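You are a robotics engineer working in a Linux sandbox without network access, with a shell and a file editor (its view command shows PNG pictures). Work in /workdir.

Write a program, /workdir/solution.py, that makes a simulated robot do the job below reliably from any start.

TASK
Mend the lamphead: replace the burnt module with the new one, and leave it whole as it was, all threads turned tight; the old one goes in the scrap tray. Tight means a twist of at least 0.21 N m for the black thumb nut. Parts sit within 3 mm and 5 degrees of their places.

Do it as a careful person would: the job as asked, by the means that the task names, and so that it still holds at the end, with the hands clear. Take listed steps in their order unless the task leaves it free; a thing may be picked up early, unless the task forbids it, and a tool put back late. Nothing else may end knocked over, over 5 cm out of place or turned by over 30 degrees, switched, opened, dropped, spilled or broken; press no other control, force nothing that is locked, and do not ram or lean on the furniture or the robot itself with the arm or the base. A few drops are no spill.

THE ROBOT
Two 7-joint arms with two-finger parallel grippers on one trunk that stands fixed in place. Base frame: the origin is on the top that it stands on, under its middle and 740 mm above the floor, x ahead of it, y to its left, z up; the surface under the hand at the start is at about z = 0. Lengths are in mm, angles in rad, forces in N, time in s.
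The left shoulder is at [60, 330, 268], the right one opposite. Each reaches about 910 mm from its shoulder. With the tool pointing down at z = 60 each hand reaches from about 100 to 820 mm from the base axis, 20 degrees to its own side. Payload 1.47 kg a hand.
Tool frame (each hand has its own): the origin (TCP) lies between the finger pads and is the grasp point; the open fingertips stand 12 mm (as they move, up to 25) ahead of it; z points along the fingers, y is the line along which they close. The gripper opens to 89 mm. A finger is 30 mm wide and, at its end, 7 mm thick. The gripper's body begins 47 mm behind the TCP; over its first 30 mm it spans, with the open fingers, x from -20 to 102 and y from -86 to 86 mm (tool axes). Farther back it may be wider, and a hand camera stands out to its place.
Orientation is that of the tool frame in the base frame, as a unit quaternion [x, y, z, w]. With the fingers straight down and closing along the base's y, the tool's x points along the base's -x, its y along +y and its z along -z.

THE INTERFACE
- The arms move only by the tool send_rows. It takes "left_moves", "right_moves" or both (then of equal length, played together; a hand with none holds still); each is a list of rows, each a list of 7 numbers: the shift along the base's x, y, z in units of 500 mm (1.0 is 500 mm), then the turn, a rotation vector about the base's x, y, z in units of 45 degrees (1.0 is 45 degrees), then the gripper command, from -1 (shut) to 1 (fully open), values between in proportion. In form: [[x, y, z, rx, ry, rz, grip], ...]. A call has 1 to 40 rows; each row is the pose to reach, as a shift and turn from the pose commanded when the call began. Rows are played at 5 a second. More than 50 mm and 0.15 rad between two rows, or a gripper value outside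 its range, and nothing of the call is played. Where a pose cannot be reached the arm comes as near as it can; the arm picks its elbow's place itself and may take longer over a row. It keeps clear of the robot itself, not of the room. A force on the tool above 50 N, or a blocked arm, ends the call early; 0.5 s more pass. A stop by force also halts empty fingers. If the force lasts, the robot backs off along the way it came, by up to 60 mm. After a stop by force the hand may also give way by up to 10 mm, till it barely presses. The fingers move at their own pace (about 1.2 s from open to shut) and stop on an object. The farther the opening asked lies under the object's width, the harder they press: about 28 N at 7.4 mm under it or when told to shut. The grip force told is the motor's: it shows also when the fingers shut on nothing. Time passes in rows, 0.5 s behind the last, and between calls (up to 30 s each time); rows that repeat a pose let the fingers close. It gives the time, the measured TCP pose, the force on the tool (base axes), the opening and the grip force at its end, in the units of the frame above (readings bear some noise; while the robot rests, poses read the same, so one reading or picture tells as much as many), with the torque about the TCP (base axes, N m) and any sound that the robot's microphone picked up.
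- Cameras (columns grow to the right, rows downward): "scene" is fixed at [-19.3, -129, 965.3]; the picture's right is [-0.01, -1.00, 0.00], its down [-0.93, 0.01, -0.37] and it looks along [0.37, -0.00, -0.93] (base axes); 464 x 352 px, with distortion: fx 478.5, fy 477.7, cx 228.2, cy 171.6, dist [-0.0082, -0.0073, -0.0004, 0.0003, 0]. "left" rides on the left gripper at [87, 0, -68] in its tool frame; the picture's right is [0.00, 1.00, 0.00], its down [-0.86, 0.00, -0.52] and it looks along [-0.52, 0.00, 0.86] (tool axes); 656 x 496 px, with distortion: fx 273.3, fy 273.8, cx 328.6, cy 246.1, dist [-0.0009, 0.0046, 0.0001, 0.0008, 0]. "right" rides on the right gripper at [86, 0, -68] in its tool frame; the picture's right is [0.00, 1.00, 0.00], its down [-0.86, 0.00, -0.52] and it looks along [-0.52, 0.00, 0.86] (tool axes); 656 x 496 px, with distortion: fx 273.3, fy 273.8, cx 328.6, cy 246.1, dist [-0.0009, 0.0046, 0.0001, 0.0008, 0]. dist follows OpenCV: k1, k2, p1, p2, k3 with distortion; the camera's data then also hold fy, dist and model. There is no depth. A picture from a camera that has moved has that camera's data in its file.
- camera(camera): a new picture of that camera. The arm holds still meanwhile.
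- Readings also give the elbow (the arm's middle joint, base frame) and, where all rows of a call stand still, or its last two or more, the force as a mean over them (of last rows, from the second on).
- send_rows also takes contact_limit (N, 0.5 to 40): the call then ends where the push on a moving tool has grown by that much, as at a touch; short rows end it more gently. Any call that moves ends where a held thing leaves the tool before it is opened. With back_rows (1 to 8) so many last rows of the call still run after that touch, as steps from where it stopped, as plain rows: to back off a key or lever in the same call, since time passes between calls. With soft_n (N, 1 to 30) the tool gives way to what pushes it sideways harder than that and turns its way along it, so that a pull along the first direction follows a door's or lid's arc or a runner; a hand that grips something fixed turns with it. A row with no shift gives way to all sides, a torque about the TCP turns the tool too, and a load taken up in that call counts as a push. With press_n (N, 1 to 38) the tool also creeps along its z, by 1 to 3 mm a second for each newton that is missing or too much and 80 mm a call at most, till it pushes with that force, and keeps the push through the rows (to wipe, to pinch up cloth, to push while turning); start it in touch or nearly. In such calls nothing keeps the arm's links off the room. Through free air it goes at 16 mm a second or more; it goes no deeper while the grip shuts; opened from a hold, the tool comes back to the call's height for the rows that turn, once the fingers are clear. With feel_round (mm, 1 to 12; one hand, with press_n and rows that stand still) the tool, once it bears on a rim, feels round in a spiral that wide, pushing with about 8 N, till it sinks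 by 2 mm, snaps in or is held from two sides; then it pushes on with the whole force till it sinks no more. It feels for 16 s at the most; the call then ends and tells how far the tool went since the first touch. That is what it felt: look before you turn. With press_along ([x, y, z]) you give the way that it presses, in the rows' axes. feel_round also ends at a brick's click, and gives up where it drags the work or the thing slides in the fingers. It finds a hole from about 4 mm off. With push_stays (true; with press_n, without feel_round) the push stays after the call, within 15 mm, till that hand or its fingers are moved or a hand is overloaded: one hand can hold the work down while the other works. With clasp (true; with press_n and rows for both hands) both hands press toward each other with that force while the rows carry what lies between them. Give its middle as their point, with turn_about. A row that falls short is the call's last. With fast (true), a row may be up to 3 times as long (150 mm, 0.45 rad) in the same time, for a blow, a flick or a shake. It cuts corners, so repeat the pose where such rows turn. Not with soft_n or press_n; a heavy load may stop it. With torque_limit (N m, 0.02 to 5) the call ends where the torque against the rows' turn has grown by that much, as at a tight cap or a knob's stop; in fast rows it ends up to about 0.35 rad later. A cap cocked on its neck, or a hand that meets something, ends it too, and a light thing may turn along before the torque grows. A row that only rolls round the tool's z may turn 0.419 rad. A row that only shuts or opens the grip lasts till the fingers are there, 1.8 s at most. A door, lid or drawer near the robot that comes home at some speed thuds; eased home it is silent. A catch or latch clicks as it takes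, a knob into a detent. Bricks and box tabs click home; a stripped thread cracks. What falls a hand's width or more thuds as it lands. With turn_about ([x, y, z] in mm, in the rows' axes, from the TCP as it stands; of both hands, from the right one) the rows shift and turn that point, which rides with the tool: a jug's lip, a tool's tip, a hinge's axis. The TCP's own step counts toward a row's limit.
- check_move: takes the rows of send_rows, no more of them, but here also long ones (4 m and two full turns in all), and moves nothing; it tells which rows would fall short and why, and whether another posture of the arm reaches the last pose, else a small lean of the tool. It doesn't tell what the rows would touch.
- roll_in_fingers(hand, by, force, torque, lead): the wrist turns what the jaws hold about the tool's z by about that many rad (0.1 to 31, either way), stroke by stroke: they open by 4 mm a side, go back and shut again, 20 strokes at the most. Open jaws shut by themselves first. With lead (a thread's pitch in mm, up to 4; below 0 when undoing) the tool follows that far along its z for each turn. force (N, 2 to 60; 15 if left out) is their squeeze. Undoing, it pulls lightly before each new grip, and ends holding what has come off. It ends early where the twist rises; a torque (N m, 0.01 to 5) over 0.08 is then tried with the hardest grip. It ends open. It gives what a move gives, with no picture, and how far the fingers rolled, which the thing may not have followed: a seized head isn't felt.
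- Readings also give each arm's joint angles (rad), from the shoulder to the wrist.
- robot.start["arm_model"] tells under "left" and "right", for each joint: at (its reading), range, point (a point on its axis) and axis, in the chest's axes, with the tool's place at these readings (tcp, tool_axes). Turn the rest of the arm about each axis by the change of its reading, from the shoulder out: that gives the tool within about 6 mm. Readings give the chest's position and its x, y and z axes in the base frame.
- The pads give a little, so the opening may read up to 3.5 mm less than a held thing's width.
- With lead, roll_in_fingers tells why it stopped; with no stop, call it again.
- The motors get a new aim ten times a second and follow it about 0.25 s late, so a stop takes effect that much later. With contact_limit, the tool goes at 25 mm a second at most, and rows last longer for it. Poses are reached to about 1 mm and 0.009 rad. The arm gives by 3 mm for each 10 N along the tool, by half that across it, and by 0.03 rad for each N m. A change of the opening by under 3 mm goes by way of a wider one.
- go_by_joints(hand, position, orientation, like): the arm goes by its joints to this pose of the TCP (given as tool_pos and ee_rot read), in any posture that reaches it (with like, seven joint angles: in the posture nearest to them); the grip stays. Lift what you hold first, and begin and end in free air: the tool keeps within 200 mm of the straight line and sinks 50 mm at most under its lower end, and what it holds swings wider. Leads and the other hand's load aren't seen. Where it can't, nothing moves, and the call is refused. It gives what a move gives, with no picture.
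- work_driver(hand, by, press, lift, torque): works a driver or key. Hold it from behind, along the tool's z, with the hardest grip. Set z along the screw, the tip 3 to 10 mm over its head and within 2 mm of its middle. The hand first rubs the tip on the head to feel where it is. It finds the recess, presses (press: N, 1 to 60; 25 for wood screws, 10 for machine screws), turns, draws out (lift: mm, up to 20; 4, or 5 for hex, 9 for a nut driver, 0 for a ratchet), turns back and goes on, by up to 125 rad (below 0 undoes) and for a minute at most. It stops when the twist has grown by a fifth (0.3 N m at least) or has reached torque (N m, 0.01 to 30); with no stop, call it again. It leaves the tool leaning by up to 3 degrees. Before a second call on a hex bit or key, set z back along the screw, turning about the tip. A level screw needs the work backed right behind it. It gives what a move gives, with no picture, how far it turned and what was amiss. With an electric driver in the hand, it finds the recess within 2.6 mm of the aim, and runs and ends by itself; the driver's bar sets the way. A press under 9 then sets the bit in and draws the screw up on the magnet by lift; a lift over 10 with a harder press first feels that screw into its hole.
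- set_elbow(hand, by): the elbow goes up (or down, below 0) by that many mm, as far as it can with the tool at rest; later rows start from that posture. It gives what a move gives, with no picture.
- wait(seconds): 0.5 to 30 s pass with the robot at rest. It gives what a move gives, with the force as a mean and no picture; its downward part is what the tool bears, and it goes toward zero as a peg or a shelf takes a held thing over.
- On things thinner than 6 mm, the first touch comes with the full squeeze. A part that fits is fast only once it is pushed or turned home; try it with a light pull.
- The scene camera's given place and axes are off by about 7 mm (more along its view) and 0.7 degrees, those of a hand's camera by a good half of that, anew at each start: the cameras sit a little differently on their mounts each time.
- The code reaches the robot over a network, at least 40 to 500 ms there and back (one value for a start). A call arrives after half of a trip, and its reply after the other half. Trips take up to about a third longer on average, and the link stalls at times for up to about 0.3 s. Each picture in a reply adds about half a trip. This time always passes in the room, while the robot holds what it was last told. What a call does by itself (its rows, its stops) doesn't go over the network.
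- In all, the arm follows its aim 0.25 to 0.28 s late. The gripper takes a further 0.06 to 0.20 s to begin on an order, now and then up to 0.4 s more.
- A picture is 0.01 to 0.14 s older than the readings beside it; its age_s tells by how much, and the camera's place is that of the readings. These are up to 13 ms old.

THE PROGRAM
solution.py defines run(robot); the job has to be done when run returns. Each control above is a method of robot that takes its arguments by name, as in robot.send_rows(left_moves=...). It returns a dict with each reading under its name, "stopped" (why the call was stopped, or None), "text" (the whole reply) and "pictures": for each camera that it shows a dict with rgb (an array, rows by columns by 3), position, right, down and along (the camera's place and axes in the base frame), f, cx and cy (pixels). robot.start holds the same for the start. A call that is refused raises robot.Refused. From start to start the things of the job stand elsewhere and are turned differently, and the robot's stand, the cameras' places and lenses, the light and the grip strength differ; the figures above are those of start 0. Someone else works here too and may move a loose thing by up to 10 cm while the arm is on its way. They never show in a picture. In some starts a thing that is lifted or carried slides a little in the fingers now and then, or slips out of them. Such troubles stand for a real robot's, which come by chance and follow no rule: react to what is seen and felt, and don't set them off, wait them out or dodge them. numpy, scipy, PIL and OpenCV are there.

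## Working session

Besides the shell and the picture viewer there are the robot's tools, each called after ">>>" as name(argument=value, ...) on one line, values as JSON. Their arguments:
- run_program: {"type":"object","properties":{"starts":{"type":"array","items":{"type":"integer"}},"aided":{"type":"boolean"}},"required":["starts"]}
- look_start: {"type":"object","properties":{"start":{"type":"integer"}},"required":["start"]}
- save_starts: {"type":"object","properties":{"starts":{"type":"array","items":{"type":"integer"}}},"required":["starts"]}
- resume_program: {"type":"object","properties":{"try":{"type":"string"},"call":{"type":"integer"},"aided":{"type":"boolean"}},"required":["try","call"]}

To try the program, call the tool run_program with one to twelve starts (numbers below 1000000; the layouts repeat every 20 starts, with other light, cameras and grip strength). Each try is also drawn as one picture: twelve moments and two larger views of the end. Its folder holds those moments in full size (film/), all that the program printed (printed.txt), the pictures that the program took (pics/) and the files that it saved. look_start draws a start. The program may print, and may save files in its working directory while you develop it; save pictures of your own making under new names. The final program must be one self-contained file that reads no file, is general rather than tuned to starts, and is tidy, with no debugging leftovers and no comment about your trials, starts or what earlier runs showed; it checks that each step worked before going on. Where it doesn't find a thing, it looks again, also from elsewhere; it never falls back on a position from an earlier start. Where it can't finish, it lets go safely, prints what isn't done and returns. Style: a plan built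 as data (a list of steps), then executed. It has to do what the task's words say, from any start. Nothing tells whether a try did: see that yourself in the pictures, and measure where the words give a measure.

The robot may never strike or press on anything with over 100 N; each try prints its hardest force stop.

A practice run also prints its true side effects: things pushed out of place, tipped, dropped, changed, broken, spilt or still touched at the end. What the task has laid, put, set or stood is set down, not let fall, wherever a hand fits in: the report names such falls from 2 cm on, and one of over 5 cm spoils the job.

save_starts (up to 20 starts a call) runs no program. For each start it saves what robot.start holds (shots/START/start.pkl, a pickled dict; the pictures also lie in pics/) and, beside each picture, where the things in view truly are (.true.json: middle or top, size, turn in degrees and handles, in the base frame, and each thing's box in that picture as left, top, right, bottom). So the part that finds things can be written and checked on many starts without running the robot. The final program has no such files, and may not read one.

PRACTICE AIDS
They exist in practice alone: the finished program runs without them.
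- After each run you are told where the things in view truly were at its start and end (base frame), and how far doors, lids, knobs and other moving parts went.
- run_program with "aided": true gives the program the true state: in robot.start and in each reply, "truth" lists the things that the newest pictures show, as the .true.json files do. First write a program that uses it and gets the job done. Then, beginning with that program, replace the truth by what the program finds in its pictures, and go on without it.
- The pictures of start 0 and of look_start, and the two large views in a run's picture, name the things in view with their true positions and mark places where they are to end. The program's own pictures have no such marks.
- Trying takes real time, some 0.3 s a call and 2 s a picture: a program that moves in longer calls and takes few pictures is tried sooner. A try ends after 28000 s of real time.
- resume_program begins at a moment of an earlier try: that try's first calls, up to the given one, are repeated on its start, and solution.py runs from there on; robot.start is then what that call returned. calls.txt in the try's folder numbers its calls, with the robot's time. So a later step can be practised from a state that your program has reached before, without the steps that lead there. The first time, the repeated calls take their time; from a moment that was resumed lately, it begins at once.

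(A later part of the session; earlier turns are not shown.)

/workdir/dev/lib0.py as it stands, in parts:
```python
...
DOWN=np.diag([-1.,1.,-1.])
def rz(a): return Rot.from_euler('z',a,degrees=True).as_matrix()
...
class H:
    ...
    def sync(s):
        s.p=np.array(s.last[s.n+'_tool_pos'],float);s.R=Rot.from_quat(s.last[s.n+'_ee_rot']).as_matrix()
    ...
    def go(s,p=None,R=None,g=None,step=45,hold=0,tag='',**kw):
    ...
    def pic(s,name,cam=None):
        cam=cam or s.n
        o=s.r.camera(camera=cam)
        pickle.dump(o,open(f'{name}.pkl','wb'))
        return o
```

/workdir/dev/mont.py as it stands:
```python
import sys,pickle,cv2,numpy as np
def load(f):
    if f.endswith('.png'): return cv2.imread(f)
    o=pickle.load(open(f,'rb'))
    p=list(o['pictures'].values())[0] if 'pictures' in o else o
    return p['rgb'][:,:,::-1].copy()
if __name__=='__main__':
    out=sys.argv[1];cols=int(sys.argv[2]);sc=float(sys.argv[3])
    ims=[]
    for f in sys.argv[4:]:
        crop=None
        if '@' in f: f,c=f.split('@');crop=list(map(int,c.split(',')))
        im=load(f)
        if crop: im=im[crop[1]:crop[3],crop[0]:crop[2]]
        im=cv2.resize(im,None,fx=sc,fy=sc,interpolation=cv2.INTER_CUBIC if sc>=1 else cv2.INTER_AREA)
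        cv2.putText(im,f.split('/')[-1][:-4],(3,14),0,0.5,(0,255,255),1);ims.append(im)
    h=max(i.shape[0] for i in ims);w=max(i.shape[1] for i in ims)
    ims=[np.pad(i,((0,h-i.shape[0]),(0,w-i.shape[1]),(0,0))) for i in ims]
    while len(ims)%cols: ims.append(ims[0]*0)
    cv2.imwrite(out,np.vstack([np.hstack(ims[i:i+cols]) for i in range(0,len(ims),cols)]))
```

View /workdir/dev/m.png

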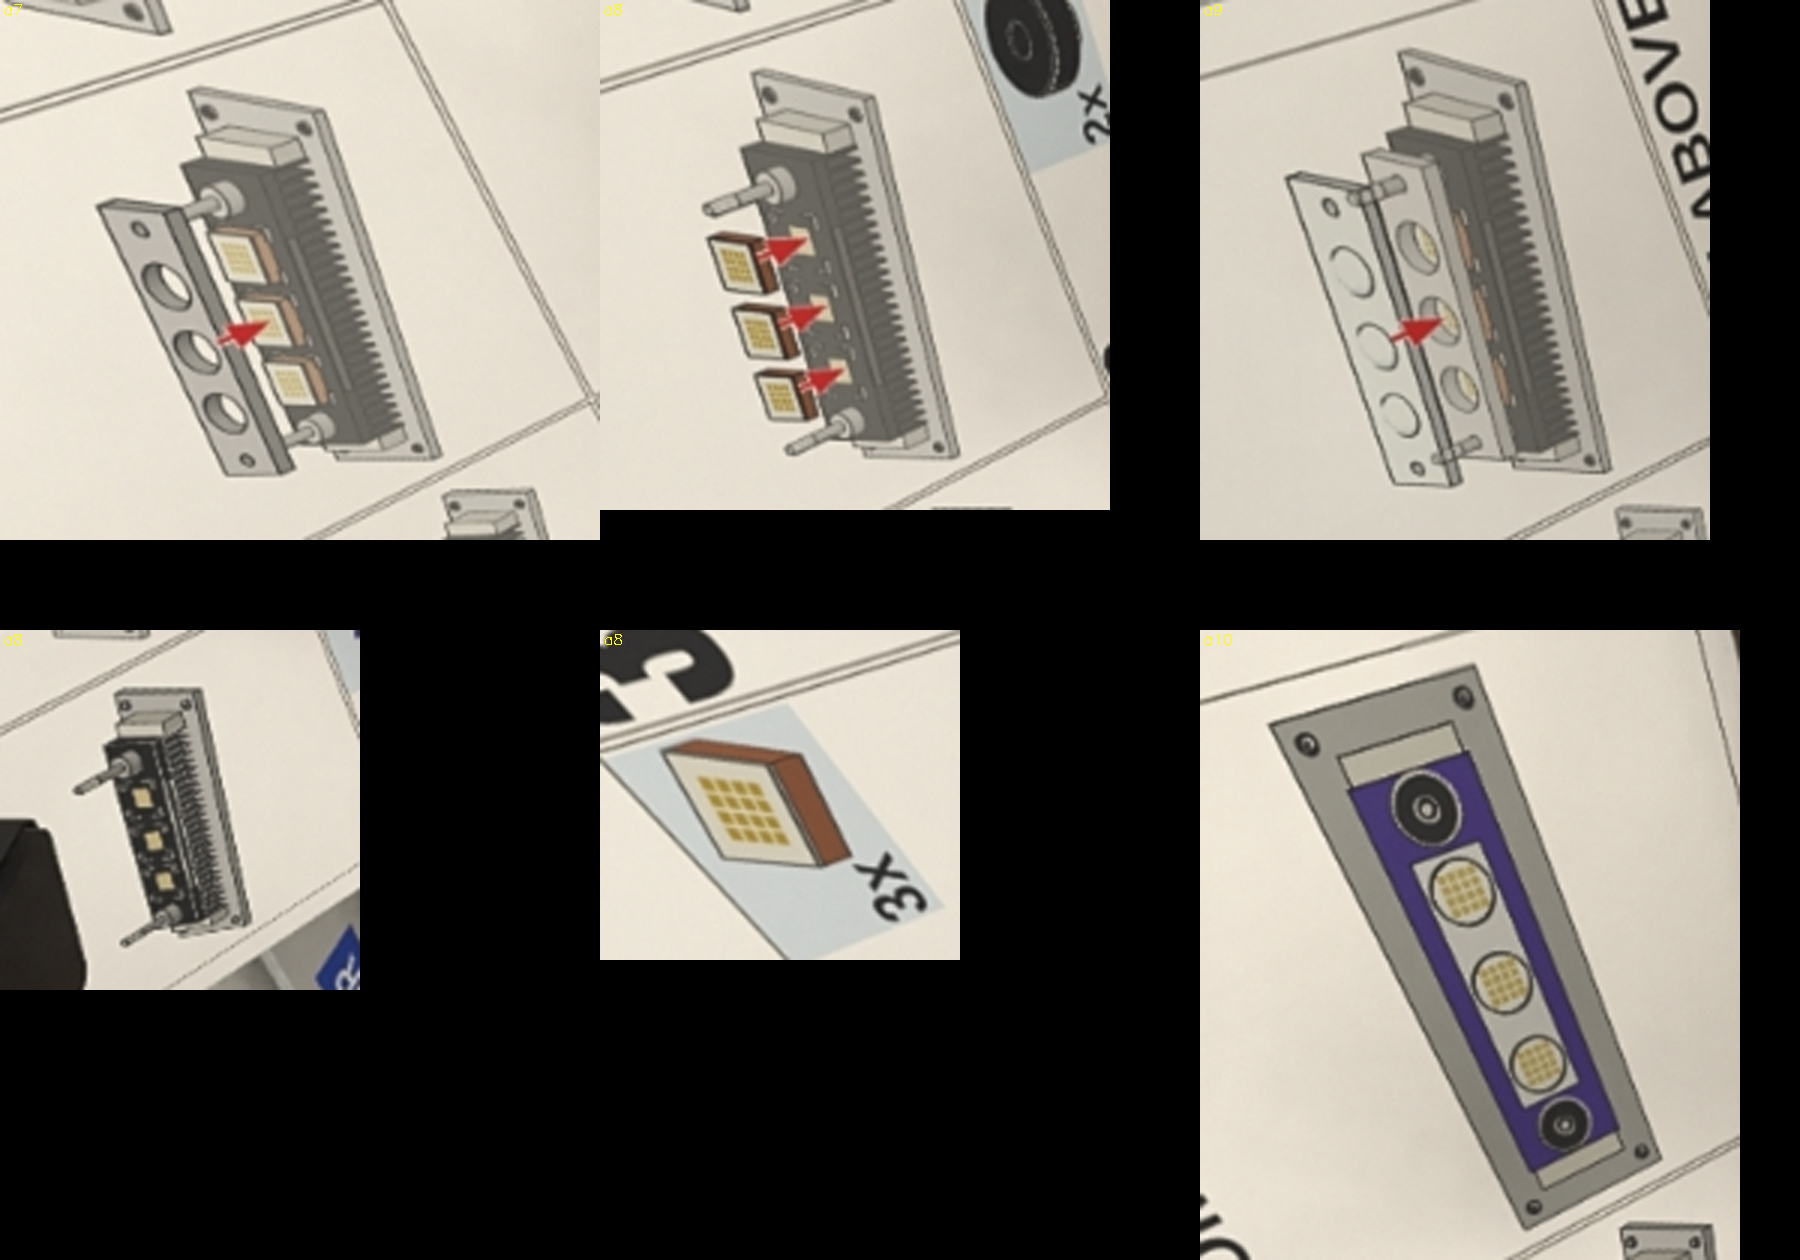

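```bash
cd /workdir; cat >> dev/lib0.py <<'E'
    def meas(s):
        return np.array(s.last[s.n+'_tool_pos'],float),Rot.from_quat(s.last[s.n+'_ee_rot']).as_matrix()
    def fine(s,p,R=None,n=2,**kw):
        R=s.R if R is None else R;p=np.array(p,float)
        s.go(p,R,hold=1,**kw)
        for i in range(n):
            mp,mR=s.meas()
            if np.linalg.norm(mp-p)<0.35: break
            s.p=mp;s.R=mR
            s.go(p,R,hold=1,tag='  fix')
    def call(s,f,**kw):
        s.last=getattr(s.r,f)(**kw);print(f,kw);print('\n'.join(l for l in s.last['text'].split('\n') if not l.startswith(('left' if s.n=='right' else 'right','chest'))));s.sync();return s.last
def truth(o,names=None):
    for t in o['truth']:
        if 'centre' in t and (names is None or any(n in t['name'] for n in names)): print('   T',t['name'],t['centre'],t['yaw'],t['tilt'],t['foot_top_z'])
def G(w): return w/44.5-1
E
cat dev/lib0.py > solution.py; cat >> solution.py <<'E'
def run(robot):
    h=H(robot,'right');l=H(robot,'left')
    l.go([400,250,350])
    R=rz(90)@DOWN
    h.go([300,-280,160],R)
    h.call('wait',seconds=0.5);h.call('wait',seconds=1)
    h.fine([300,-280,160],R)
    h.fine([300,-280,125],R,g=G(50));h.pic('b0')
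    h.fine([300,-280,104],R);h.pic('b1')
    h.call('roll_in_fingers',hand='right',by=-6.28,force=15,torque=0.6,lead=-1.0)
    truth(h.pic('b2'),['nut'])
    for i in range(4):
        h.call('roll_in_fingers',hand='right',by=-20,force=15,torque=0.6,lead=-1.0)
        truth(h.pic('b3_%d'%i),['nut'])
        if h.last['right_grip_force']>3: break
    h.g=-1
    h.go(h.p+[0,0,40],step=10)
    truth(h.pic('b4'),['nut'])
    h.go(h.p+[40,0,0],step=10)
    truth(h.pic('b5'),['nut'])
E
```

```text
(no output)
```

>>> run_program(starts=[0], aided=true)

```text
start 0: the program ran to its end; ended at 203 s after 27 calls; force stops 1, the hardest at 56 N; side effects: ch nut1 is still touched; picture: runs/003_start0/film.png
truly, at the start (base frame, mm): module middle [300.0, -156.0, 51.0], turned -90.0 degrees; module middle [300.0, -200.0, 51.0], turned -90.0 degrees; module middle [430.0, -311.0, 6.0], turned -161.0 degrees; reflector block middle [300.0, -200.0, 64.0], turned -90.0 degrees; lens plate middle [300.0, -200.0, 77.0], turned -90.0 degrees; lamp hood middle [300.0, -200.0, 84.0], turned -90.0 degrees; black thumb nut middle [300.0, -120.0, 99.0], turned -90.0 degrees; black thumb nut middle [300.0, -280.0, 99.0], turned -90.0 degrees; burnt module middle [300.0, -244.0, 51.0], turned -90.0 degrees; scrap top [420.0, 70.0, 4.0], turned -90.0 degrees; scrap tray middle [420.0, 70.0, 15.0], turned -90.0 degrees; lamphead leaflet middle [616.0, -259.0, 133.0], turned -93.0 degrees
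truly, at the end (base frame, mm): module middle [300.0, -156.0, 51.0], turned -90.0 degrees; module middle [300.0, -200.0, 51.0], turned -90.0 degrees; module middle [430.0, -311.0, 6.0], turned -161.0 degrees; reflector block middle [300.0, -200.0, 64.0], turned -90.0 degrees; lens plate middle [300.0, -200.0, 77.0], turned -90.0 degrees; lamp hood middle [300.0, -200.0, 85.0], turned -90.0 degrees; black thumb nut middle [300.0, -120.0, 99.0], turned -90.0 degrees; black thumb nut middle [341.0, -280.0, 152.0], turned 42.0 degrees; burnt module middle [300.0, -244.0, 51.0], turned -90.0 degrees; scrap top [420.0, 70.0, 4.0], turned -90.0 degrees; lamphead leaflet middle [616.0, -259.0, 133.0], turned -93.0 degrees; scrap tray middle [420.0, 70.0, 15.0], turned -90.0 degrees
ee_rot: [-0.348, 0.938, -0.007, -0.008]
right_ft_force: [-0.2, -0.4, -0.5]
right_mean force: [0.05, 0.01, 0.05]
right_wrist_torque: [0.01, 0.02, -0.01]
right_opening: 44.5
right_grip_force: 0.1
right_joint angles: [0.991, -0.895, -0.836, 2.89, -0.724, 1.094, -3.068]
right_elbow: [-21.5, -523.5, 477.5]
stops so far: 1, the hardest at 56 N
fingers rolled: -14.835
strokes: 6
   T black thumb nut [300.0, -120.0, 99.0] -90.0 0 [90.0, 108.0]
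   T black thumb nut [300.0, -280.0, 103.0] 41.0 0 [94.0, 112.0]
roll_in_fingers {'hand': 'right', 'by': -20, 'force': 15, 'torque': 0.6, 'lead': -1.0}
time_s: 183.0
right_tool_pos: [299.9, -279.8, 121.6]
right_ee_rot: [-0.351, 0.936, -0.014, -0.001]
right_ft_force: [-0.5, 0.5, 1.4]
right_mean force: [0.09, 0.01, -0.01]
right_wrist_torque: [-0.01, -0.01, 0.02]
right_opening: 44.8
right_grip_force: 0.0
right_joint angles: [0.988, -0.915, -0.817, 2.897, -0.735, 1.107, -3.058]
right_elbow: [-26.7, -526.5, 474.4]
stops so far: 1, the hardest at 56 N
fingers rolled: -15.708
strokes: 6
   T black thumb nut [300.0, -120.0, 99.0] -90.0 0 [90.0, 108.0]
   T black thumb nut [300.0, -280.0, 106.0] -138.0 0 [97.0, 115.0]
roll_in_fingers {'hand': 'right', 'by': -20, 'force': 15, 'torque': 0.6, 'lead': -1.0}
time_s: 200.3
right_tool_pos: [300.5, -279.0, 127.9]
right_ee_rot: [-0.35, 0.937, -0.013, 0.0]
right_ft_force: [0.1, 0.2, -0.6]
right_wrist_torque: [0.0, -0.03, -0.02]
right_opening: 30.2
right_grip_force: 27.9
right_joint angles: [1.058, -0.988, -0.862, 2.88, -0.785, 1.182, -3.004]
right_elbow: [-16.2, -544.6, 460.4]
stops so far: 1, the hardest at 56 N
fingers rolled: -3.142
strokes: 2
stopped: it has come off its thread and is still held
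   T black thumb nut [300.0, -120.0, 99.0] -90.0 0 [90.0, 108.0]
   T black thumb nut [301.0, -280.0, 112.0] 42.0 3 [102.0, 123.0]
 t 201.7 cmd [ 300.5 -279.   167.9] pos [300.4, -279.1, 167.4] rerr [-0.001 -0.003  0.   ] F [-0.6, -0.5, -0.5] T [0.02, 0.01, 0.04] op 30.2 27.6 j [1.162, -1.127, -0.822, 2.796, -0.764, 1.389, -2.946] stop None []
   T black thumb nut [300.0, -120.0, 99.0] -90.0 0 [90.0, 108.0]
   T black thumb nut [300.0, -280.0, 152.0] 42.0 3 [142.0, 162.0]
 t 203.2 cmd [ 340.5 -279.   167.9] pos [340.7, -278.9, 167.0] rerr [0. 0. 0.] F [0.2, 0.1, -0.1] T [-0.03, 0.0, 0.01] op 29.7 28.1 j [1.248, -0.998, -0.932, 2.688, -0.799, 1.314, -2.978] stop None []
   T black thumb nut [300.0, -120.0, 99.0] -90.0 0 [90.0, 108.0]
   T black thumb nut [341.0, -280.0, 152.0] 42.0 3 [142.0, 162.0]
```

```bash
cd /workdir/runs/003_start0; head -105 printed.txt | cut -c1-260; python3 ../../dev/mont.py ../../dev/m.png 3 1 b0.pkl b1.pkl b2.pkl b3_1.pkl b4.pkl b5.pkl
```

```text
 t 2.8 cmd [400. 250. 350.] pos [401.2, 249.8, 350.5] rerr [0. 0. 0.] F [-0.1, -0.1, 0.6] T [0.01, -0.03, 0.0] op 88.8 0.0 j [0.319, -0.429, -0.068, 2.105, -0.03, 1.466, -2.882] stop None []
 t 5.7 cmd [ 300. -280.  160.] pos [299.8, -280.9, 159.9] rerr [ 0.001 -0.001  0.   ] F [0.0, -0.1, 0.0] T [-0.03, 0.0, 0.01] op 88.6 0.2 j [-0.356, -0.878, 0.548, 2.854, 0.461, 1.131, 1.379] stop None []
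wait {'seconds': 0.5}
time_s: 6.8
right_tool_pos: [300.3, -281.4, 160.4]
right_ee_rot: [-0.707, 0.707, 0.0, 0.0]
right_ft_force: [0.4, 0.3, 0.3]
right_mean force: [0.1, -0.13, 0.03]
right_wrist_torque: [0.02, 0.0, 0.02]
right_opening: 88.6
right_grip_force: 0.1
right_joint angles: [-0.36, -0.874, 0.548, 2.85, 0.457, 1.131, 1.377]
right_elbow: [-112.9, -232.2, 493.1]
wait {'seconds': 1}
time_s: 8.3
right_tool_pos: [300.3, -281.4, 160.5]
right_ee_rot: [-0.707, 0.707, 0.0, 0.0]
right_ft_force: [0.3, 0.0, -0.9]
right_mean force: [-0.16, -0.03, 0.1]
right_wrist_torque: [0.0, -0.01, -0.01]
right_opening: 88.6
right_grip_force: 0.1
right_joint angles: [-0.36, -0.874, 0.548, 2.85, 0.457, 1.131, 1.377]
right_elbow: [-112.9, -232.2, 493.1]
 t 9.3 cmd [ 300. -280.  160.] pos [299.6, -279.5, 159.2] rerr [0. 0. 0.] F [0.6, 0.2, 0.0] T [0.02, 0.0, 0.02] op 88.6 0.0 j [-0.354, -0.876, 0.553, 2.854, 0.463, 1.129, 1.382] stop None []
  fix t 10.3 cmd [ 300. -280.  160.] pos [300.4, -280.6, 160.5] rerr [0. 0. 0.] F [0.5, 0.1, 0.1] T [-0.01, -0.02, -0.03] op 88.6 0.0 j [-0.358, -0.874, 0.55, 2.85, 0.459, 1.131, 1.381] stop None []
  fix t 11.4 cmd [ 300. -280.  160.] pos [299.4, -279.3, 160.2] rerr [0. 0. 0.] F [-0.8, 0.5, 0.5] T [0.01, -0.01, -0.01] op 88.6 0.1 j [-0.353, -0.88, 0.552, 2.852, 0.461, 1.133, 1.382] stop None []
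 t 12.4 cmd [ 300. -280.  125.] pos [300.1, -279.4, 125.8] rerr [0.    0.003 0.   ] F [-0.3, 0.4, -0.7] T [-0.02, 0.01, -0.01] op 50.0 0.0 j [-0.344, -0.799, 0.607, 2.915, 0.511, 0.993, 1.381] stop None []
  fix t 13.4 cmd [ 300. -280.  125.] pos [300.3, -279.3, 124.3] rerr [0. 0. 0.] F [0.6, -0.3, -0.3] T [-0.01, 0.02, 0.01] op 50.0 0.0 j [-0.344, -0.798, 0.609, 2.916, 0.513, 0.988, 1.381] stop None []
  fix t 14.4 cmd [ 300. -280.  125.] pos [300.0, -280.3, 124.6] rerr [0. 0. 0.] F [0.2, 0.3, 0.1] T [-0.01, -0.04, 0.02] op 50.0 0.1 j [-0.344, -0.798, 0.607, 2.918, 0.511, 0.988, 1.377] stop None []
 t 15.9 cmd [ 300. -280.  104.] pos [300.5, -280.7, 112.2] rerr [-0.003  0.     0.003] F [-6.8, -4.1, 23.8] T [-0.04, 0.42, -0.02] op 51.7 8.6 j [-0.344, -0.757, 0.628, 2.937, 0.527, 0.93, 1.375] stop None []
  fix t 16.9 cmd [ 300. -280.  104.] pos [301.4, -280.6, 111.4] rerr [-0.003  0.008  0.003] F [-10.0, -8.9, 41.1] T [-0.04, 0.98, 0.0] op 54.3 14.5 j [-0.353, -0.742, 0.634, 2.929, 0.52, 0.929, 1.379] stop None []
  fix t 17.8 cmd [ 300. -280.  104.] pos [302.8, -280.7, 112.8] rerr [-0.003  0.008  0.003] F [-0.4, -1.7, 5.5] T [0.04, 0.1, -0.02] op 49.0 0.8 j [-0.356, -0.738, 0.63, 2.922, 0.515, 0.932, 1.379] stop stopped in row 2 (right hand): the force on the tool pass
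time_s: 17.8
left_tool_pos: [401.3, 249.7, 350.5]
left_ee_rot: [0.0, 1.0, 0.0, 0.0]
left_ft_force: [-0.9, 0.0, 0.2]
left_wrist_torque: [-0.03, -0.02, 0.0]
left_opening: 88.8
left_grip_force: 0.0
left_joint angles: [0.319, -0.429, -0.07, 2.105, -0.03, 1.466, -2.882]
left_elbow: [-9.5, 358.3, 554.4]
right_tool_pos: [302.8, -280.7, 112.8]
right_ee_rot: [0.708, -0.706, -0.002, 0.004]
right_ft_force: [-0.4, -1.7, 5.5]
right_wrist_torque: [0.04, 0.1, -0.02]
right_opening: 49.0
right_grip_force: 0.8
right_joint angles: [-0.356, -0.738, 0.63, 2.922, 0.515, 0.932, 1.379]
right_elbow: [-84.4, -238.5, 510.6]
right joints allow a turn about the tool's z of: [2.094, -5.76]
chest position: [0.1, 0.1, 268.1]
chest axes: [[1.0, 0.0, 0.0001], [0.0, 1.0, -0.0001], [-0.0001, 0.0001, 1.0]]
stops so far: 1, the hardest at 56 N
stopped in row 2 (right hand): the force on the tool passed its limit at 56 N (the readings are from after the stop); the commanded pose is now the measured one
roll_in_fingers {'hand': 'right', 'by': -6.28, 'force': 15, 'torque': 0.6, 'lead': -1.0}
time_s: 42.9
right_tool_pos: [300.4, -280.1, 116.8]
right_ee_rot: [0.704, 0.71, -0.009, -0.004]
right_ft_force: [1.5, 0.6, -0.1]
right_mean force: [-0.08, 0.08, -0.03]
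right_wrist_torque: [-0.05, -0.01, 0.0]
right_opening: 44.8
right_grip_force: 0.0
right_joint angles: [0.541, -0.679, -0.379, 2.93, -0.305, 0.899, -1.14]
right_elbow: [-55.2, -422.2, 526.7]
stops so far: 1, the hardest at 56 N
fingers rolled: -6.283
strokes: 3
   T black thumb nut [300.0, -120.0, 99.0] -90.0 0 [90.0, 108.0]
   T black thumb nut [300.0, -280.0, 100.0] -90.0 0 [91.0, 109.0]
roll_in_fingers {'hand': 'right', 'by': -20, 'force': 15, 'torque': 0.6, 'lead': -1.0}
time_s: 109.2
right_tool_pos: [300.4, -279.6, 118.9]
right_ee_rot: [-0.348, 0.938, -0.007, -0.008]
right_ft_force: [-0.2, -0.4, -0.5]
right_mean force: [0.05, 0.01, 0.05]
right_wrist_torque: [0.01, 0.02, -0.01]
right_opening: 44.5
right_grip_force: 0.1
right_joint angles: [0.991, -0.895, -0.836, 2.89, -0.724, 1.094, -3.068]
right_elbow: [-21.5, -523.5, 477.5]
stops so far: 1, the hardest at 56 N
fingers rolled: -14.835
strokes: 6
   T black thumb nut [300.0, -120.0, 99.0] -90.0 0 [90.0, 108.0]
   T black thumb nut [300.0, -280.0, 103.0] 41.0 0 [94.0, 112.0]
roll_in_fingers {'hand': 'right', 'by': -20, 'force': 15, 'torque': 0.6, 'lead': -1.0}
time_s: 183.0
right_tool_pos: [299.9, -279.8, 121.6]
right_ee_rot: [-0.351, 0.936, -0.014, -0.001]
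right_ft_force: [-0.5, 0.5, 1.4]
right_mean force: [0.09, 0.01, -0.01]
right_wrist_torque: [-0.01, -0.01, 0.02]
right_opening: 44.8
right_grip_force: 0.0
right_joint angles: [0.988, -0.915, -0.817, 2.897, -0.735, 1.107, -3.058]
right_elbow: [-26.7, -526.5, 474.4]
stops so far: 1, the hardest at 56 N
fingers rolled: -15.708
strokes: 6
   T black thumb nut [300.0, -120.0, 99.0] -90.0 0 [90.0, 108.0]
   T black thumb nut [300.0, -280.0, 106.0] -138.0 0 [97.0, 115.0]
roll_in_fingers {'hand': 'right', 'by': -20, 'force': 15, 'torque': 0.6, 'lead': -1.0}
time_s: 200.3
```

View /workdir/dev/m.png

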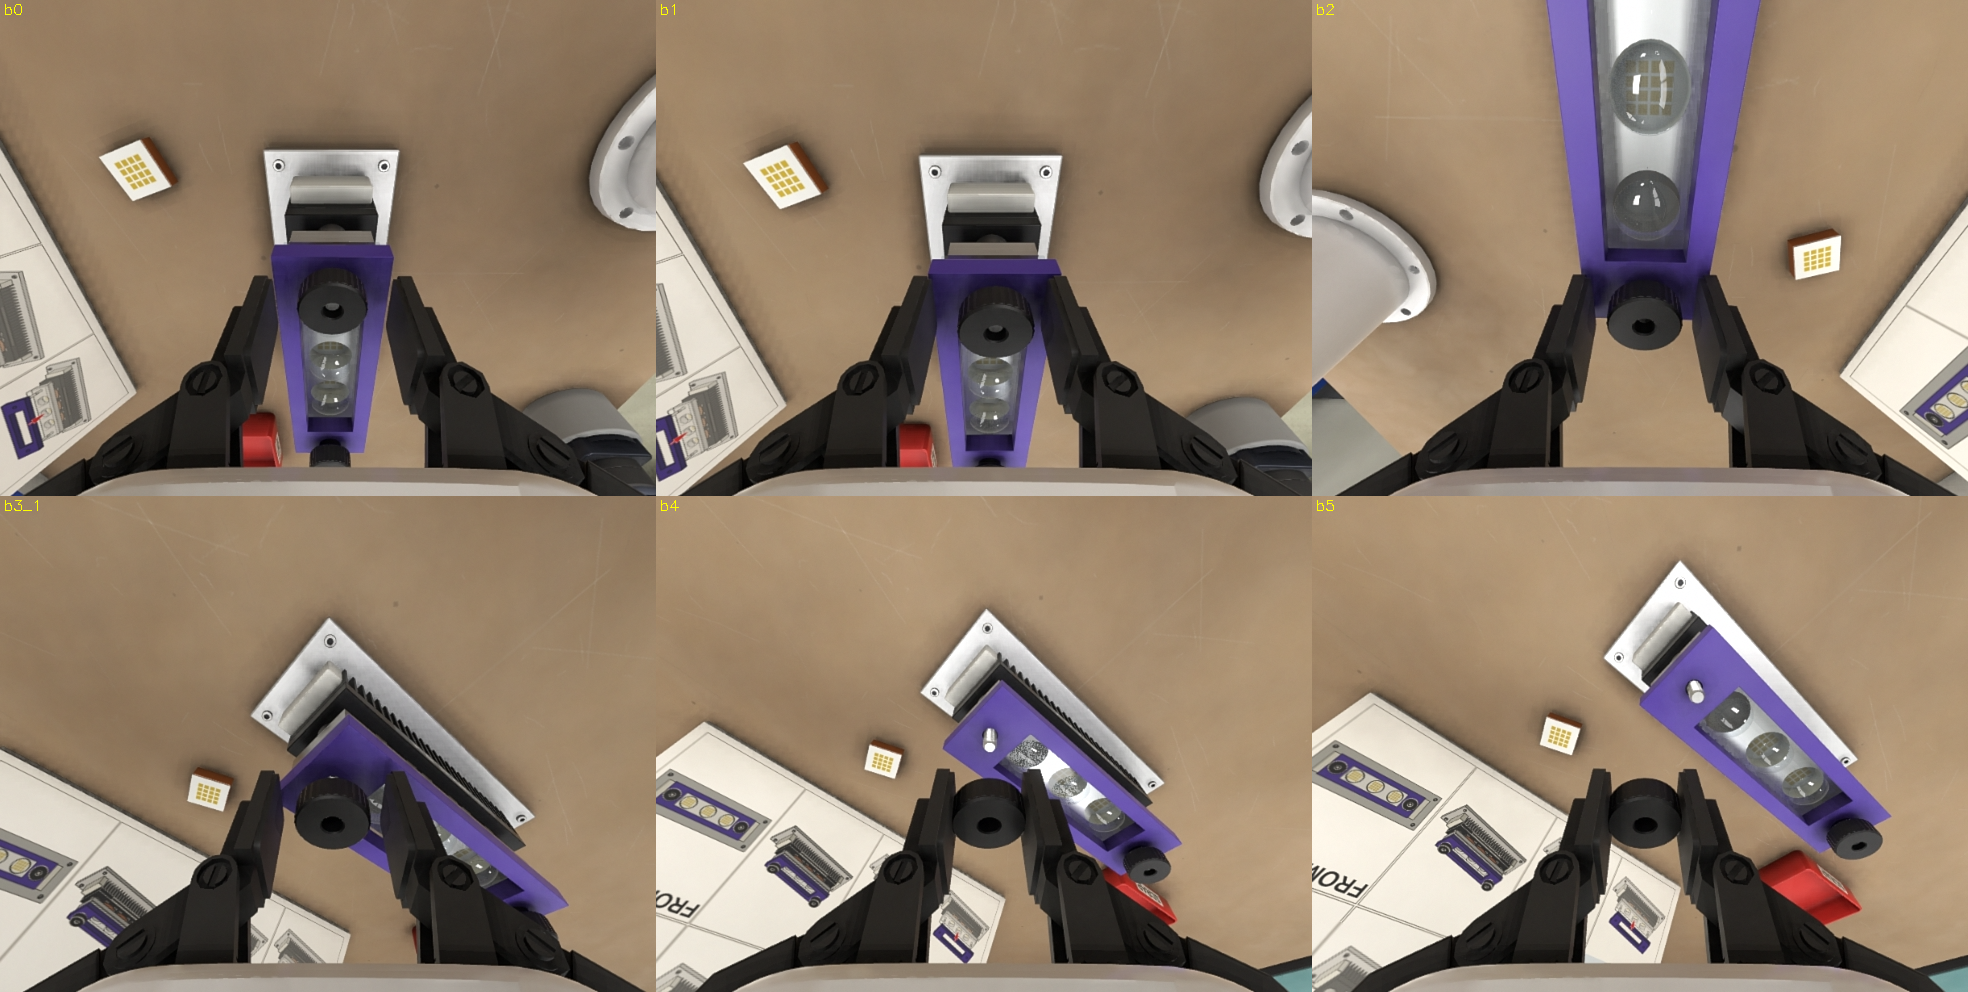

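```bash
cd /workdir; cat dev/lib0.py > solution.py; cat >> solution.py <<'E'
def run(robot):
    h=H(robot,'right');h.g=-1
    R=rz(90)@DOWN
    h.go([400,-280,170],rz(200)@DOWN)
    h.go([420,-160,170],R)
    h.go([420,-160,40],R,hold=1)
    h.go([420,-160,20],R,step=4,contact_limit=3);truth(h.pic('c0'),['nut'])
    h.go(g=G(45),hold=3);truth(h.pic('c1'),['nut'])
    h.go([420,-160,160],R)
    h.go([300,-120,160],R,hold=1)
    p0=np.array([300,-120,160.])
    print('hysteresis')
    for ax in range(2):
        for v in [0,0,0.3,0.6,0.9,1.2,1.5,1.2,0.9,0.6,0.3,0,-.3,3,0,-3,0]:
            d=np.zeros(3);d[ax]=v
            h.s=None
            import io,contextlib
            with contextlib.redirect_stdout(io.StringIO()): h.go(p0+d,hold=1)
            print(ax,v,(h.meas()[0]-p0).round(1),h.last['right_joint angles'])
    h.go([300,-120,116],R,hold=1,contact_limit=5)
    for i in range(5):
        h.call('roll_in_fingers',hand='right',by=-31,force=15,torque=0.6,lead=-1.25)
        truth(h.pic('c3_%d'%i),['nut'])
        if h.last['right_grip_force']>3: break
    h.g=-1
    h.go(h.p+[0,0,40],step=10)
    truth(h.pic('c4'),['nut'])
    h.go([420,-100,170],rz(180)@DOWN)
    h.go([420,-100,170],R)
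    h.go([420,-100,40],R,hold=1)
    h.go([420,-100,20],R,step=4,contact_limit=3);truth(h.pic('c5'),['nut'])
    h.go(g=G(45),hold=3);truth(h.pic('c6'),['nut'])
    h.go([420,-100,180],R)
    h.go([300,-200,180],R,g=G(75));h.pic('c7')
E
```

```text
(no output)
```

>>> resume_program(try="003_start0", call=27, aided=true)

```text
start 0: the program ran to its end; ended at 461 s after 62 calls; force stops 2, the hardest at 56 N; side effects: none; picture: runs/004_start0/film.png
truly, at the start (base frame, mm): module middle [300.0, -156.0, 51.0], turned -90.0 degrees; module middle [300.0, -200.0, 51.0], turned -90.0 degrees; module middle [430.0, -311.0, 6.0], turned -161.0 degrees; reflector block middle [300.0, -200.0, 64.0], turned -90.0 degrees; lens plate middle [300.0, -200.0, 77.0], turned -90.0 degrees; lamp hood middle [300.0, -200.0, 84.0], turned -90.0 degrees; black thumb nut middle [300.0, -120.0, 99.0], turned -90.0 degrees; black thumb nut middle [300.0, -280.0, 99.0], turned -90.0 degrees; burnt module middle [300.0, -244.0, 51.0], turned -90.0 degrees; scrap top [420.0, 70.0, 4.0], turned -90.0 degrees; scrap tray middle [420.0, 70.0, 15.0], turned -90.0 degrees; lamphead leaflet middle [616.0, -259.0, 133.0], turned -93.0 degrees
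truly, at the end (base frame, mm): module middle [300.0, -156.0, 51.0], turned -90.0 degrees; module middle [300.0, -200.0, 51.0], turned -90.0 degrees; module middle [430.0, -311.0, 6.0], turned -161.0 degrees; reflector block middle [300.0, -200.0, 64.0], turned -90.0 degrees; lens plate middle [299.0, -200.0, 77.0], turned -90.0 degrees; lamp hood middle [299.0, -201.0, 85.0], turned -90.0 degrees; black thumb nut middle [512.0, -69.0, 9.0], turned 160.0 degrees; black thumb nut middle [357.0, -166.0, 10.0], turned -82.0 degrees; burnt module middle [300.0, -244.0, 51.0], turned -90.0 degrees; scrap top [420.0, 70.0, 4.0], turned -90.0 degrees; lamphead leaflet middle [616.0, -259.0, 133.0], turned -93.0 degrees; scrap tray middle [420.0, 70.0, 15.0], turned -90.0 degrees
.1, 0.1, 268.1]
chest axes: [[1.0, 0.0, 0.0], [0.0, 1.0, 0.0], [0.0, 0.0, 1.0]]
stops so far: 2, the hardest at 56 N
stopped in row 3 (right hand): the force on the tool passed its limit at 50 N (the readings are from after the stop); the commanded pose is now the measured one
 t 454.6 cmd [ 420. -100.   20.] pos [337.5, -113.6, 114.8] rerr [-0.003  0.006 -1.455] F [0.1, 0.6, 2.9] T [-0.05, 0.02, 0.02] op 29.1 27.9 j [2.271, -1.644, -1.26, 2.487, -1.36, 1.815, -1.625] stop stopped in row 2 (right hand): the force on the tool changed by as much as was asked; the commanded pose now lies on the row's line, as far along as the tool got []
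time_s: 454.6
left_tool_pos: [401.6, 249.9, 350.3]
left_ee_rot: [0.0, 1.0, 0.0, 0.0]
left_ft_force: [0.0, 0.5, 0.3]
left_wrist_torque: [-0.01, -0.05, 0.04]
left_opening: 88.8
left_grip_force: 0.0
left_joint angles: [0.323, -0.429, -0.072, 2.105, -0.03, 1.466, -2.88]
left_elbow: [-9.8, 354.5, 555.6]
right_tool_pos: [337.5, -113.6, 114.8]
right_ee_rot: [-0.058, 0.998, 0.001, -0.003]
right_ft_force: [0.1, 0.6, 2.9]
right_wrist_torque: [-0.05, 0.02, 0.02]
right_opening: 29.1
right_grip_force: 27.9
right_joint angles: [2.271, -1.644, -1.26, 2.487, -1.36, 1.815, -1.625]
right_elbow: [287.6, -518.7, 265.1]
right joints allow a turn about the tool's z of: [5.411, -1.396]
chest position: [0.1, 0.1, 268.1]
chest axes: [[1.0, 0.0, 0.0], [0.0, 1.0, 0.0], [0.0, 0.0, 1.0]]
stops so far: 2, the hardest at 56 N
stopped in row 2 (right hand): the force on the tool changed by as much as was asked; the commanded pose now lies on the row's line, as far along as the tool got
   T black thumb nut [338.0, -113.0, 97.0] 22.0 2 [88.0, 107.0]
   T black thumb nut [357.0, -166.0, 10.0] -82.0 6 [-1.0, 21.0]
 t 456.4 cmd [ 337.5 -113.6  114.8] pos [337.3, -113.6, 113.7] rerr [ 0.    -0.     0.008] F [-0.2, -0.7, -0.4] T [0.02, 0.03, 0.03] op 44.7 0.1 j [2.271, -1.644, -1.264, 2.487, -1.363, 1.813, -1.634] stop None []
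   T black thumb nut [512.0, -69.0, 9.0] 160.0 180 [0.0, 18.0]
   T black thumb nut [357.0, -166.0, 10.0] -82.0 6 [-1.0, 21.0]
 t 459.3 cmd [ 420. -100.  180.] pos [413.3, -101.7, 173.7] rerr [ 0.006 -0.    -0.099] F [-0.9, 0.7, 0.1] T [-0.02, 0.03, 0.0] op 44.7 0.0 j [2.595, -1.894, -0.967, 2.175, -1.515, 2.238, -3.067] stop None []
 t 460.8 cmd [ 300. -200.  180.] pos [294.6, -203.0, 173.7] rerr [ 0.004 -0.001 -0.102] F [-0.8, 0.7, -0.8] T [0.0, 0.01, -0.01] op 74.9 0.1 j [2.094, -1.854, -0.944, 2.639, -1.141, 2.108, -2.988] stop None []
```

```bash
cd /workdir/runs/004_start0; grep -v -E '^(left|chest|right_e|right_w|right_g|right_m)' printed.txt | head -135 | cut -c1-250
```

```text
 t 204.9 cmd [ 400. -280.  170.] pos [351.6, -278.2, 168.4] rerr [ 0.003 -0.03  -2.221] F [-1.3, -0.7, 0.4] T [-0.05, 0.01, 0.01] op 29.9 28.1 j [1.993, -2.019, -0.906, 2.555, -1.288, 2.321, -3.058] stop None []
 t 208.3 cmd [ 420. -160.  170.] pos [371.3, -159.1, 168.1] rerr [-0.025  0.004 -2.218] F [-0.2, 0.5, -0.7] T [0.01, -0.02, 0.02] op 29.9 27.6 j [2.11, -1.436, -1.159, 2.4, -1.152, 1.751, -1.061] stop None []
 t 209.6 cmd [ 420. -160.   40.] pos [371.7, -158.5, 42.1] rerr [-0.03   0.009 -2.218] F [-1.4, 1.8, 2.4] T [-0.11, 0.1, -0.06] op 29.9 27.9 j [2.07, -1.534, -1.511, 2.508, -1.475, 1.585, -1.056] stop None []
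 t 210.6 cmd [ 420. -160.   20.] pos [371.6, -158.5, 42.2] rerr [-0.03   0.012 -2.216] F [-0.4, 0.1, 0.7] T [-0.01, 0.05, -0.03] op 29.9 28.0 j [2.068, -1.531, -1.511, 2.51, -1.475, 1.58, -1.058] stop stopped in row 2 (right hand): the force on the t
time_s: 210.6
right_tool_pos: [371.6, -158.5, 42.2]
right_ft_force: [-0.4, 0.1, 0.7]
right_opening: 29.9
right_joint angles: [2.068, -1.531, -1.511, 2.51, -1.475, 1.58, -1.058]
right joints allow a turn about the tool's z of: [4.189, -1.92]
stops so far: 1, the hardest at 56 N
stopped in row 2 (right hand): the force on the tool changed by as much as was asked; the commanded pose now lies on the row's line, as far along as the tool got
   T black thumb nut [300.0, -120.0, 99.0] -90.0 0 [90.0, 108.0]
   T black thumb nut [371.0, -158.0, 27.0] -36.0 3 [17.0, 37.0]
 t 212.4 cmd [ 371.6 -158.5   42.2] pos [373.3, -158.3, 42.0] rerr [-0.003  0.003  0.003] F [4.8, 2.0, -1.1] T [0.01, 0.18, 0.13] op 44.0 0.1 j [2.072, -1.531, -1.511, 2.501, -1.471, 1.581, -1.065] stop None []
   T black thumb nut [300.0, -120.0, 99.0] -90.0 0 [90.0, 108.0]
   T black thumb nut [361.0, -163.0, 12.0] -77.0 30 [-6.0, 29.0]
 t 216.2 cmd [ 420. -160.  160.] pos [415.8, -159.3, 147.8] rerr [ 0.007 -0.001 -0.204] F [1.5, -0.2, -0.8] T [0.03, -0.01, -0.01] op 44.3 0.1 j [2.421, -2.021, -0.983, 2.3, -1.562, 2.29, -3.067] stop None []
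 t 217.6 cmd [ 300. -120.  160.] pos [292.6, -119.2, 146.7] rerr [-0.    -0.003 -0.205] F [0.3, 0.1, -0.3] T [-0.04, 0.02, -0.03] op 44.3 0.1 j [2.327, -1.735, -1.11, 2.564, -1.271, 1.958, -2.738] stop None []
hysteresis
0 0 [ -7.1   0.9 -13.2] [2.327, -1.737, -1.11, 2.562, -1.271, 1.958, -2.74]
0 0 [ -7.1   0.9 -13.2] [2.327, -1.737, -1.11, 2.562, -1.271, 1.958, -2.74]
0 0.3 [ -6.    0.6 -13.2] [2.327, -1.737, -1.112, 2.56, -1.272, 1.958, -2.742]
0 0.6 [ -4.9   0.6 -13.5] [2.325, -1.737, -1.112, 2.559, -1.274, 1.958, -2.745]
0 0.9 [ -4.9   0.6 -12.2] [2.327, -1.735, -1.108, 2.557, -1.271, 1.958, -2.745]
0 1.2 [ -4.    0.6 -12.2] [2.327, -1.733, -1.11, 2.553, -1.272, 1.958, -2.747]
0 1.5 [ -4.    0.6 -12.1] [2.327, -1.733, -1.11, 2.555, -1.272, 1.958, -2.747]
0 1.2 [ -4.    0.6 -12.1] [2.327, -1.733, -1.11, 2.555, -1.272, 1.958, -2.747]
0 0.9 [ -4.    0.6 -12.1] [2.327, -1.733, -1.11, 2.555, -1.272, 1.958, -2.747]
0 0.6 [ -4.    0.6 -12.1] [2.327, -1.733, -1.11, 2.555, -1.272, 1.958, -2.747]
0 0.3 [ -4.8   0.8 -11.4] [2.327, -1.731, -1.107, 2.555, -1.267, 1.958, -2.744]
0 0 [ -4.7   0.8 -11.4] [2.327, -1.733, -1.107, 2.555, -1.267, 1.958, -2.744]
0 -0.3 [ -6.1   0.8 -12.5] [2.325, -1.733, -1.11, 2.559, -1.269, 1.957, -2.742]
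0 3 [ -1.7  -0.2 -12.2] [2.321, -1.733, -1.112, 2.552, -1.272, 1.957, -2.754]
0 0 [ -4.3  -0.1 -11.6] [2.321, -1.73, -1.107, 2.557, -1.267, 1.955, -2.749]
0 -3 [ -8.3  -0.2 -11.4] [2.321, -1.73, -1.105, 2.566, -1.262, 1.953, -2.74]
0 0 [ -5.1  -0.3 -11.8] [2.32, -1.728, -1.108, 2.559, -1.265, 1.953, -2.747]
1 0 [ -5.2  -0.3 -11.8] [2.32, -1.728, -1.108, 2.559, -1.265, 1.953, -2.747]
1 0 [ -5.1  -0.3 -11.8] [2.32, -1.728, -1.108, 2.559, -1.265, 1.953, -2.747]
1 0.3 [ -5.    0.9 -10.7] [2.325, -1.724, -1.107, 2.555, -1.262, 1.951, -2.745]
1 0.6 [ -5.4   1.  -11.1] [2.325, -1.724, -1.107, 2.557, -1.264, 1.95, -2.745]
1 0.9 [ -5.7   2.  -12. ] [2.327, -1.723, -1.112, 2.555, -1.267, 1.948, -2.744]
1 1.2 [ -5.5   0.9 -11.9] [2.323, -1.724, -1.11, 2.559, -1.265, 1.948, -2.745]
1 1.5 [ -5.3   1.9 -11. ] [2.327, -1.721, -1.108, 2.553, -1.264, 1.948, -2.744]
1 1.2 [ -5.4   1.9 -11.1] [2.327, -1.721, -1.108, 2.553, -1.264, 1.948, -2.744]
1 0.9 [ -5.6   1.1 -12. ] [2.327, -1.73, -1.11, 2.557, -1.267, 1.955, -2.744]
1 0.6 [ -5.5   1.1 -12.1] [2.327, -1.73, -1.11, 2.557, -1.267, 1.955, -2.744]
1 0.3 [ -5.5   1.1 -12.1] [2.327, -1.73, -1.11, 2.557, -1.267, 1.955, -2.744]
1 0 [ -4.7   0.  -12.1] [2.321, -1.731, -1.11, 2.557, -1.269, 1.955, -2.749]
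1 -0.3 [ -4.6   0.  -12.1] [2.321, -1.73, -1.11, 2.557, -1.269, 1.955, -2.749]
1 3 [ -4.5   3.1 -12.3] [2.332, -1.724, -1.112, 2.552, -1.271, 1.95, -2.744]
1 0 [ -4.6   0.3 -12.1] [2.321, -1.728, -1.11, 2.557, -1.269, 1.951, -2.747]
1 -3 [ -5.9  -2.4 -12. ] [2.311, -1.731, -1.108, 2.566, -1.264, 1.953, -2.751]
1 0 [ -5.5   0.4 -12.2] [2.321, -1.724, -1.112, 2.559, -1.265, 1.948, -2.745]
 t 253.2 cmd [ 300. -120.  116.] pos [292.9, -119.5, 113.4] rerr [-0.001 -0.001 -0.205] F [-0.6, -0.4, 1.9] T [-0.03, -0.02, 0.03] op 44.3 0.1 j [2.257, -1.705, -1.229, 2.611, -1.342, 1.861, -2.772] stop stopped in row 1 (right hand): the force on th
time_s: 253.2
right_tool_pos: [292.9, -119.5, 113.4]
right_ft_force: [-0.6, -0.4, 1.9]
right_opening: 44.3
right_joint angles: [2.257, -1.705, -1.229, 2.611, -1.342, 1.861, -2.772]
right joints allow a turn about the tool's z of: [6.283, -0.349]
stops so far: 1, the hardest at 56 N
stopped in row 1 (right hand): the force on the tool changed by as much as was asked; the commanded pose now lies on the row's line, as far along as the tool got
roll_in_fingers {'hand': 'right', 'by': -31, 'force': 15, 'torque': 0.6, 'lead': -1.25}
time_s: 327.4
right_tool_pos: [300.1, -119.9, 120.0]
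right_ft_force: [0.1, 0.0, 0.5]
right_opening: 44.1
right_joint angles: [1.754, -0.66, -1.052, 2.686, -0.717, 0.949, -3.06]
stops so far: 1, the hardest at 56 N
fingers rolled: -15.533
strokes: 6
   T black thumb nut [300.0, -120.0, 102.0] 82.0 0 [93.0, 111.0]
   T black thumb nut [357.0, -166.0, 10.0] -82.0 6 [-1.0, 21.0]
roll_in_fingers {'hand': 'right', 'by': -31, 'force': 15, 'torque': 0.6, 'lead': -1.25}
time_s: 401.3
right_tool_pos: [299.8, -120.7, 122.8]
right_ft_force: [0.7, 0.4, -0.1]
right_opening: 44.1
right_joint angles: [1.548, -0.534, -0.869, 2.707, -0.513, 0.857, -3.061]
stops so far: 1, the hardest at 56 N
fingers rolled: -15.533
strokes: 6
   T black thumb nut [300.0, -120.0, 105.0] -106.0 0 [96.0, 114.0]
   T black thumb nut [357.0, -166.0, 10.0] -82.0 6 [-1.0, 21.0]
roll_in_fingers {'hand': 'right', 'by': -31, 'force': 15, 'torque': 0.6, 'lead': -1.25}
time_s: 446.0
right_tool_pos: [301.2, -121.0, 129.5]
right_ft_force: [-0.5, 0.3, 0.0]
right_opening: 29.1
right_joint angles: [1.634, -0.593, -0.937, 2.681, -0.583, 0.923, -3.004]
stops so far: 1, the hardest at 56 N
fingers rolled: -9.425
strokes: 4
stopped: it has come off its thread and is still held
   T black thumb nut [301.0, -120.0, 112.0] 74.0 3 [102.0, 122.0]
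   T black thumb nut [357.0, -166.0, 10.0] -82.0 6 [-1.0, 21.0]
 t 447.5 cmd [ 301.2 -121.   169.5] pos [300.0, -120.4, 169.5] rerr [0. 0. 0.] F [-0.2, 0.1, 0.2] T [-0.02, -0.02, 0.01] op 29.1 27.5 j [1.679, -0.728, -0.901, 2.613, -0.607, 1.11, -2.948] stop None []
   T black thumb nut [300.0, -120.0, 152.0] 74.0 3 [142.0, 162.0]
   T black thumb nut [357.0, -166.0, 10.0] -82.0 6 [-1.0, 21.0]
 t 449.5 cmd [ 420. -100.  170.] pos [335.8, -113.5, 170.6] rerr [-0.004  0.007 -1.455] F [0.0, -0.9, -0.5] T [-0.02, 0.0, 0.01] op 29.1 27.7 j [2.608, -2.019, -0.906, 2.388, -1.41, 2.339, -3.065] stop None []
 t 452.5 cmd [ 420. -100.  170.] pos [335.6, -113.1, 170.7] rerr [ 0.008  0.002 -1.461] F [-0.1, 0.4, 0.3] T [-0.02, 0.02, -0.01] op 29.1 28.2 j [2.318, -1.583, -1.108, 2.424, -1.223, 1.874, -1.6] stop None []
 t 453.6 cmd [ 420. -100.   40.] pos [337.0, -113.7, 114.1] rerr [ 0.     0.006 -1.463] F [-0.2, -1.2, 3.0] T [-0.08, 0.01, -0.03] op 29.1 27.9 j [2.269, -1.649, -1.26, 2.491, -1.365, 1.817, -1.618] stop stopped in row 3 (right hand): the force on th
time_s: 453.6
right_tool_pos: [337.0, -113.7, 114.1]
right_ft_force: [-0.2, -1.2, 3.0]
right_opening: 29.1
right_joint angles: [2.269, -1.649, -1.26, 2.491, -1.365, 1.817, -1.618]
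right joints allow a turn about the tool's z of: [5.411, -1.396]
stops so far: 2, the hardest at 56 N
stopped in row 3 (right hand): the force on the tool passed its limit at 50 N (the readings are from after the stop); the commanded pose is now the measured one
 t 454.6 cmd [ 420. -100.   20.] pos [337.5, -113.6, 114.8] rerr [-0.003  0.006 -1.455] F [0.1, 0.6, 2.9] T [-0.05, 0.02, 0.02] op 29.1 27.9 j [2.271, -1.644, -1.26, 2.487, -1.36, 1.815, -1.625] stop stopped in row 2 (right hand): the force on the to
time_s: 454.6
right_tool_pos: [337.5, -113.6, 114.8]
right_ft_force: [0.1, 0.6, 2.9]
right_opening: 29.1
right_joint angles: [2.271, -1.644, -1.26, 2.487, -1.36, 1.815, -1.625]
right joints allow a turn about the tool's z of: [5.411, -1.396]
stops so far: 2, the hardest at 56 N
stopped in row 2 (right hand): the force on the tool changed by as much as was asked; the commanded pose now lies on the row's line, as far along as the tool got
   T black thumb nut [338.0, -113.0, 97.0] 22.0 2 [88.0, 107.0]
   T black thumb nut [357.0, -166.0, 10.0] -82.0 6 [-1.0, 21.0]
 t 456.4 cmd [ 337.5 -113.6  114.8] pos [337.3, -113.6, 113.7] rerr [ 0.    -0.     0.008] F [-0.2, -0.7, -0.4] T [0.02, 0.03, 0.03] op 44.7 0.1 j [2.271, -1.644, -1.264, 2.487, -1.363, 1.813, -1.634] stop None []
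   T black thumb nut [512.0, -69.0, 9.0] 160.0 180 [0.0, 18.0]
   T black thumb nut [357.0, -166.0, 10.0] -82.0 6 [-1.0, 21.0]
 t 459.3 cmd [ 420. -100.  180.] pos [413.3, -101.7, 173.7] rerr [ 0.006 -0.    -0.099] F [-0.9, 0.7, 0.1] T [-0.02, 0.03, 0.0] op 44.7 0.0 j [2.595, -1.894, -0.967, 2.175, -1.515, 2.238, -3.067] stop None []
 t 460.8 cmd [ 300. -200.  180.] pos [294.6, -203.0, 173.7] rerr [ 0.004 -0.001 -0.102] F [-0.8, 0.7, -0.8] T [0.0, 0.01, -0.01] op 74.9 0.1 j [2.094, -1.854, -0.944, 2.639, -1.141, 2.108, -2.988] stop None []
```

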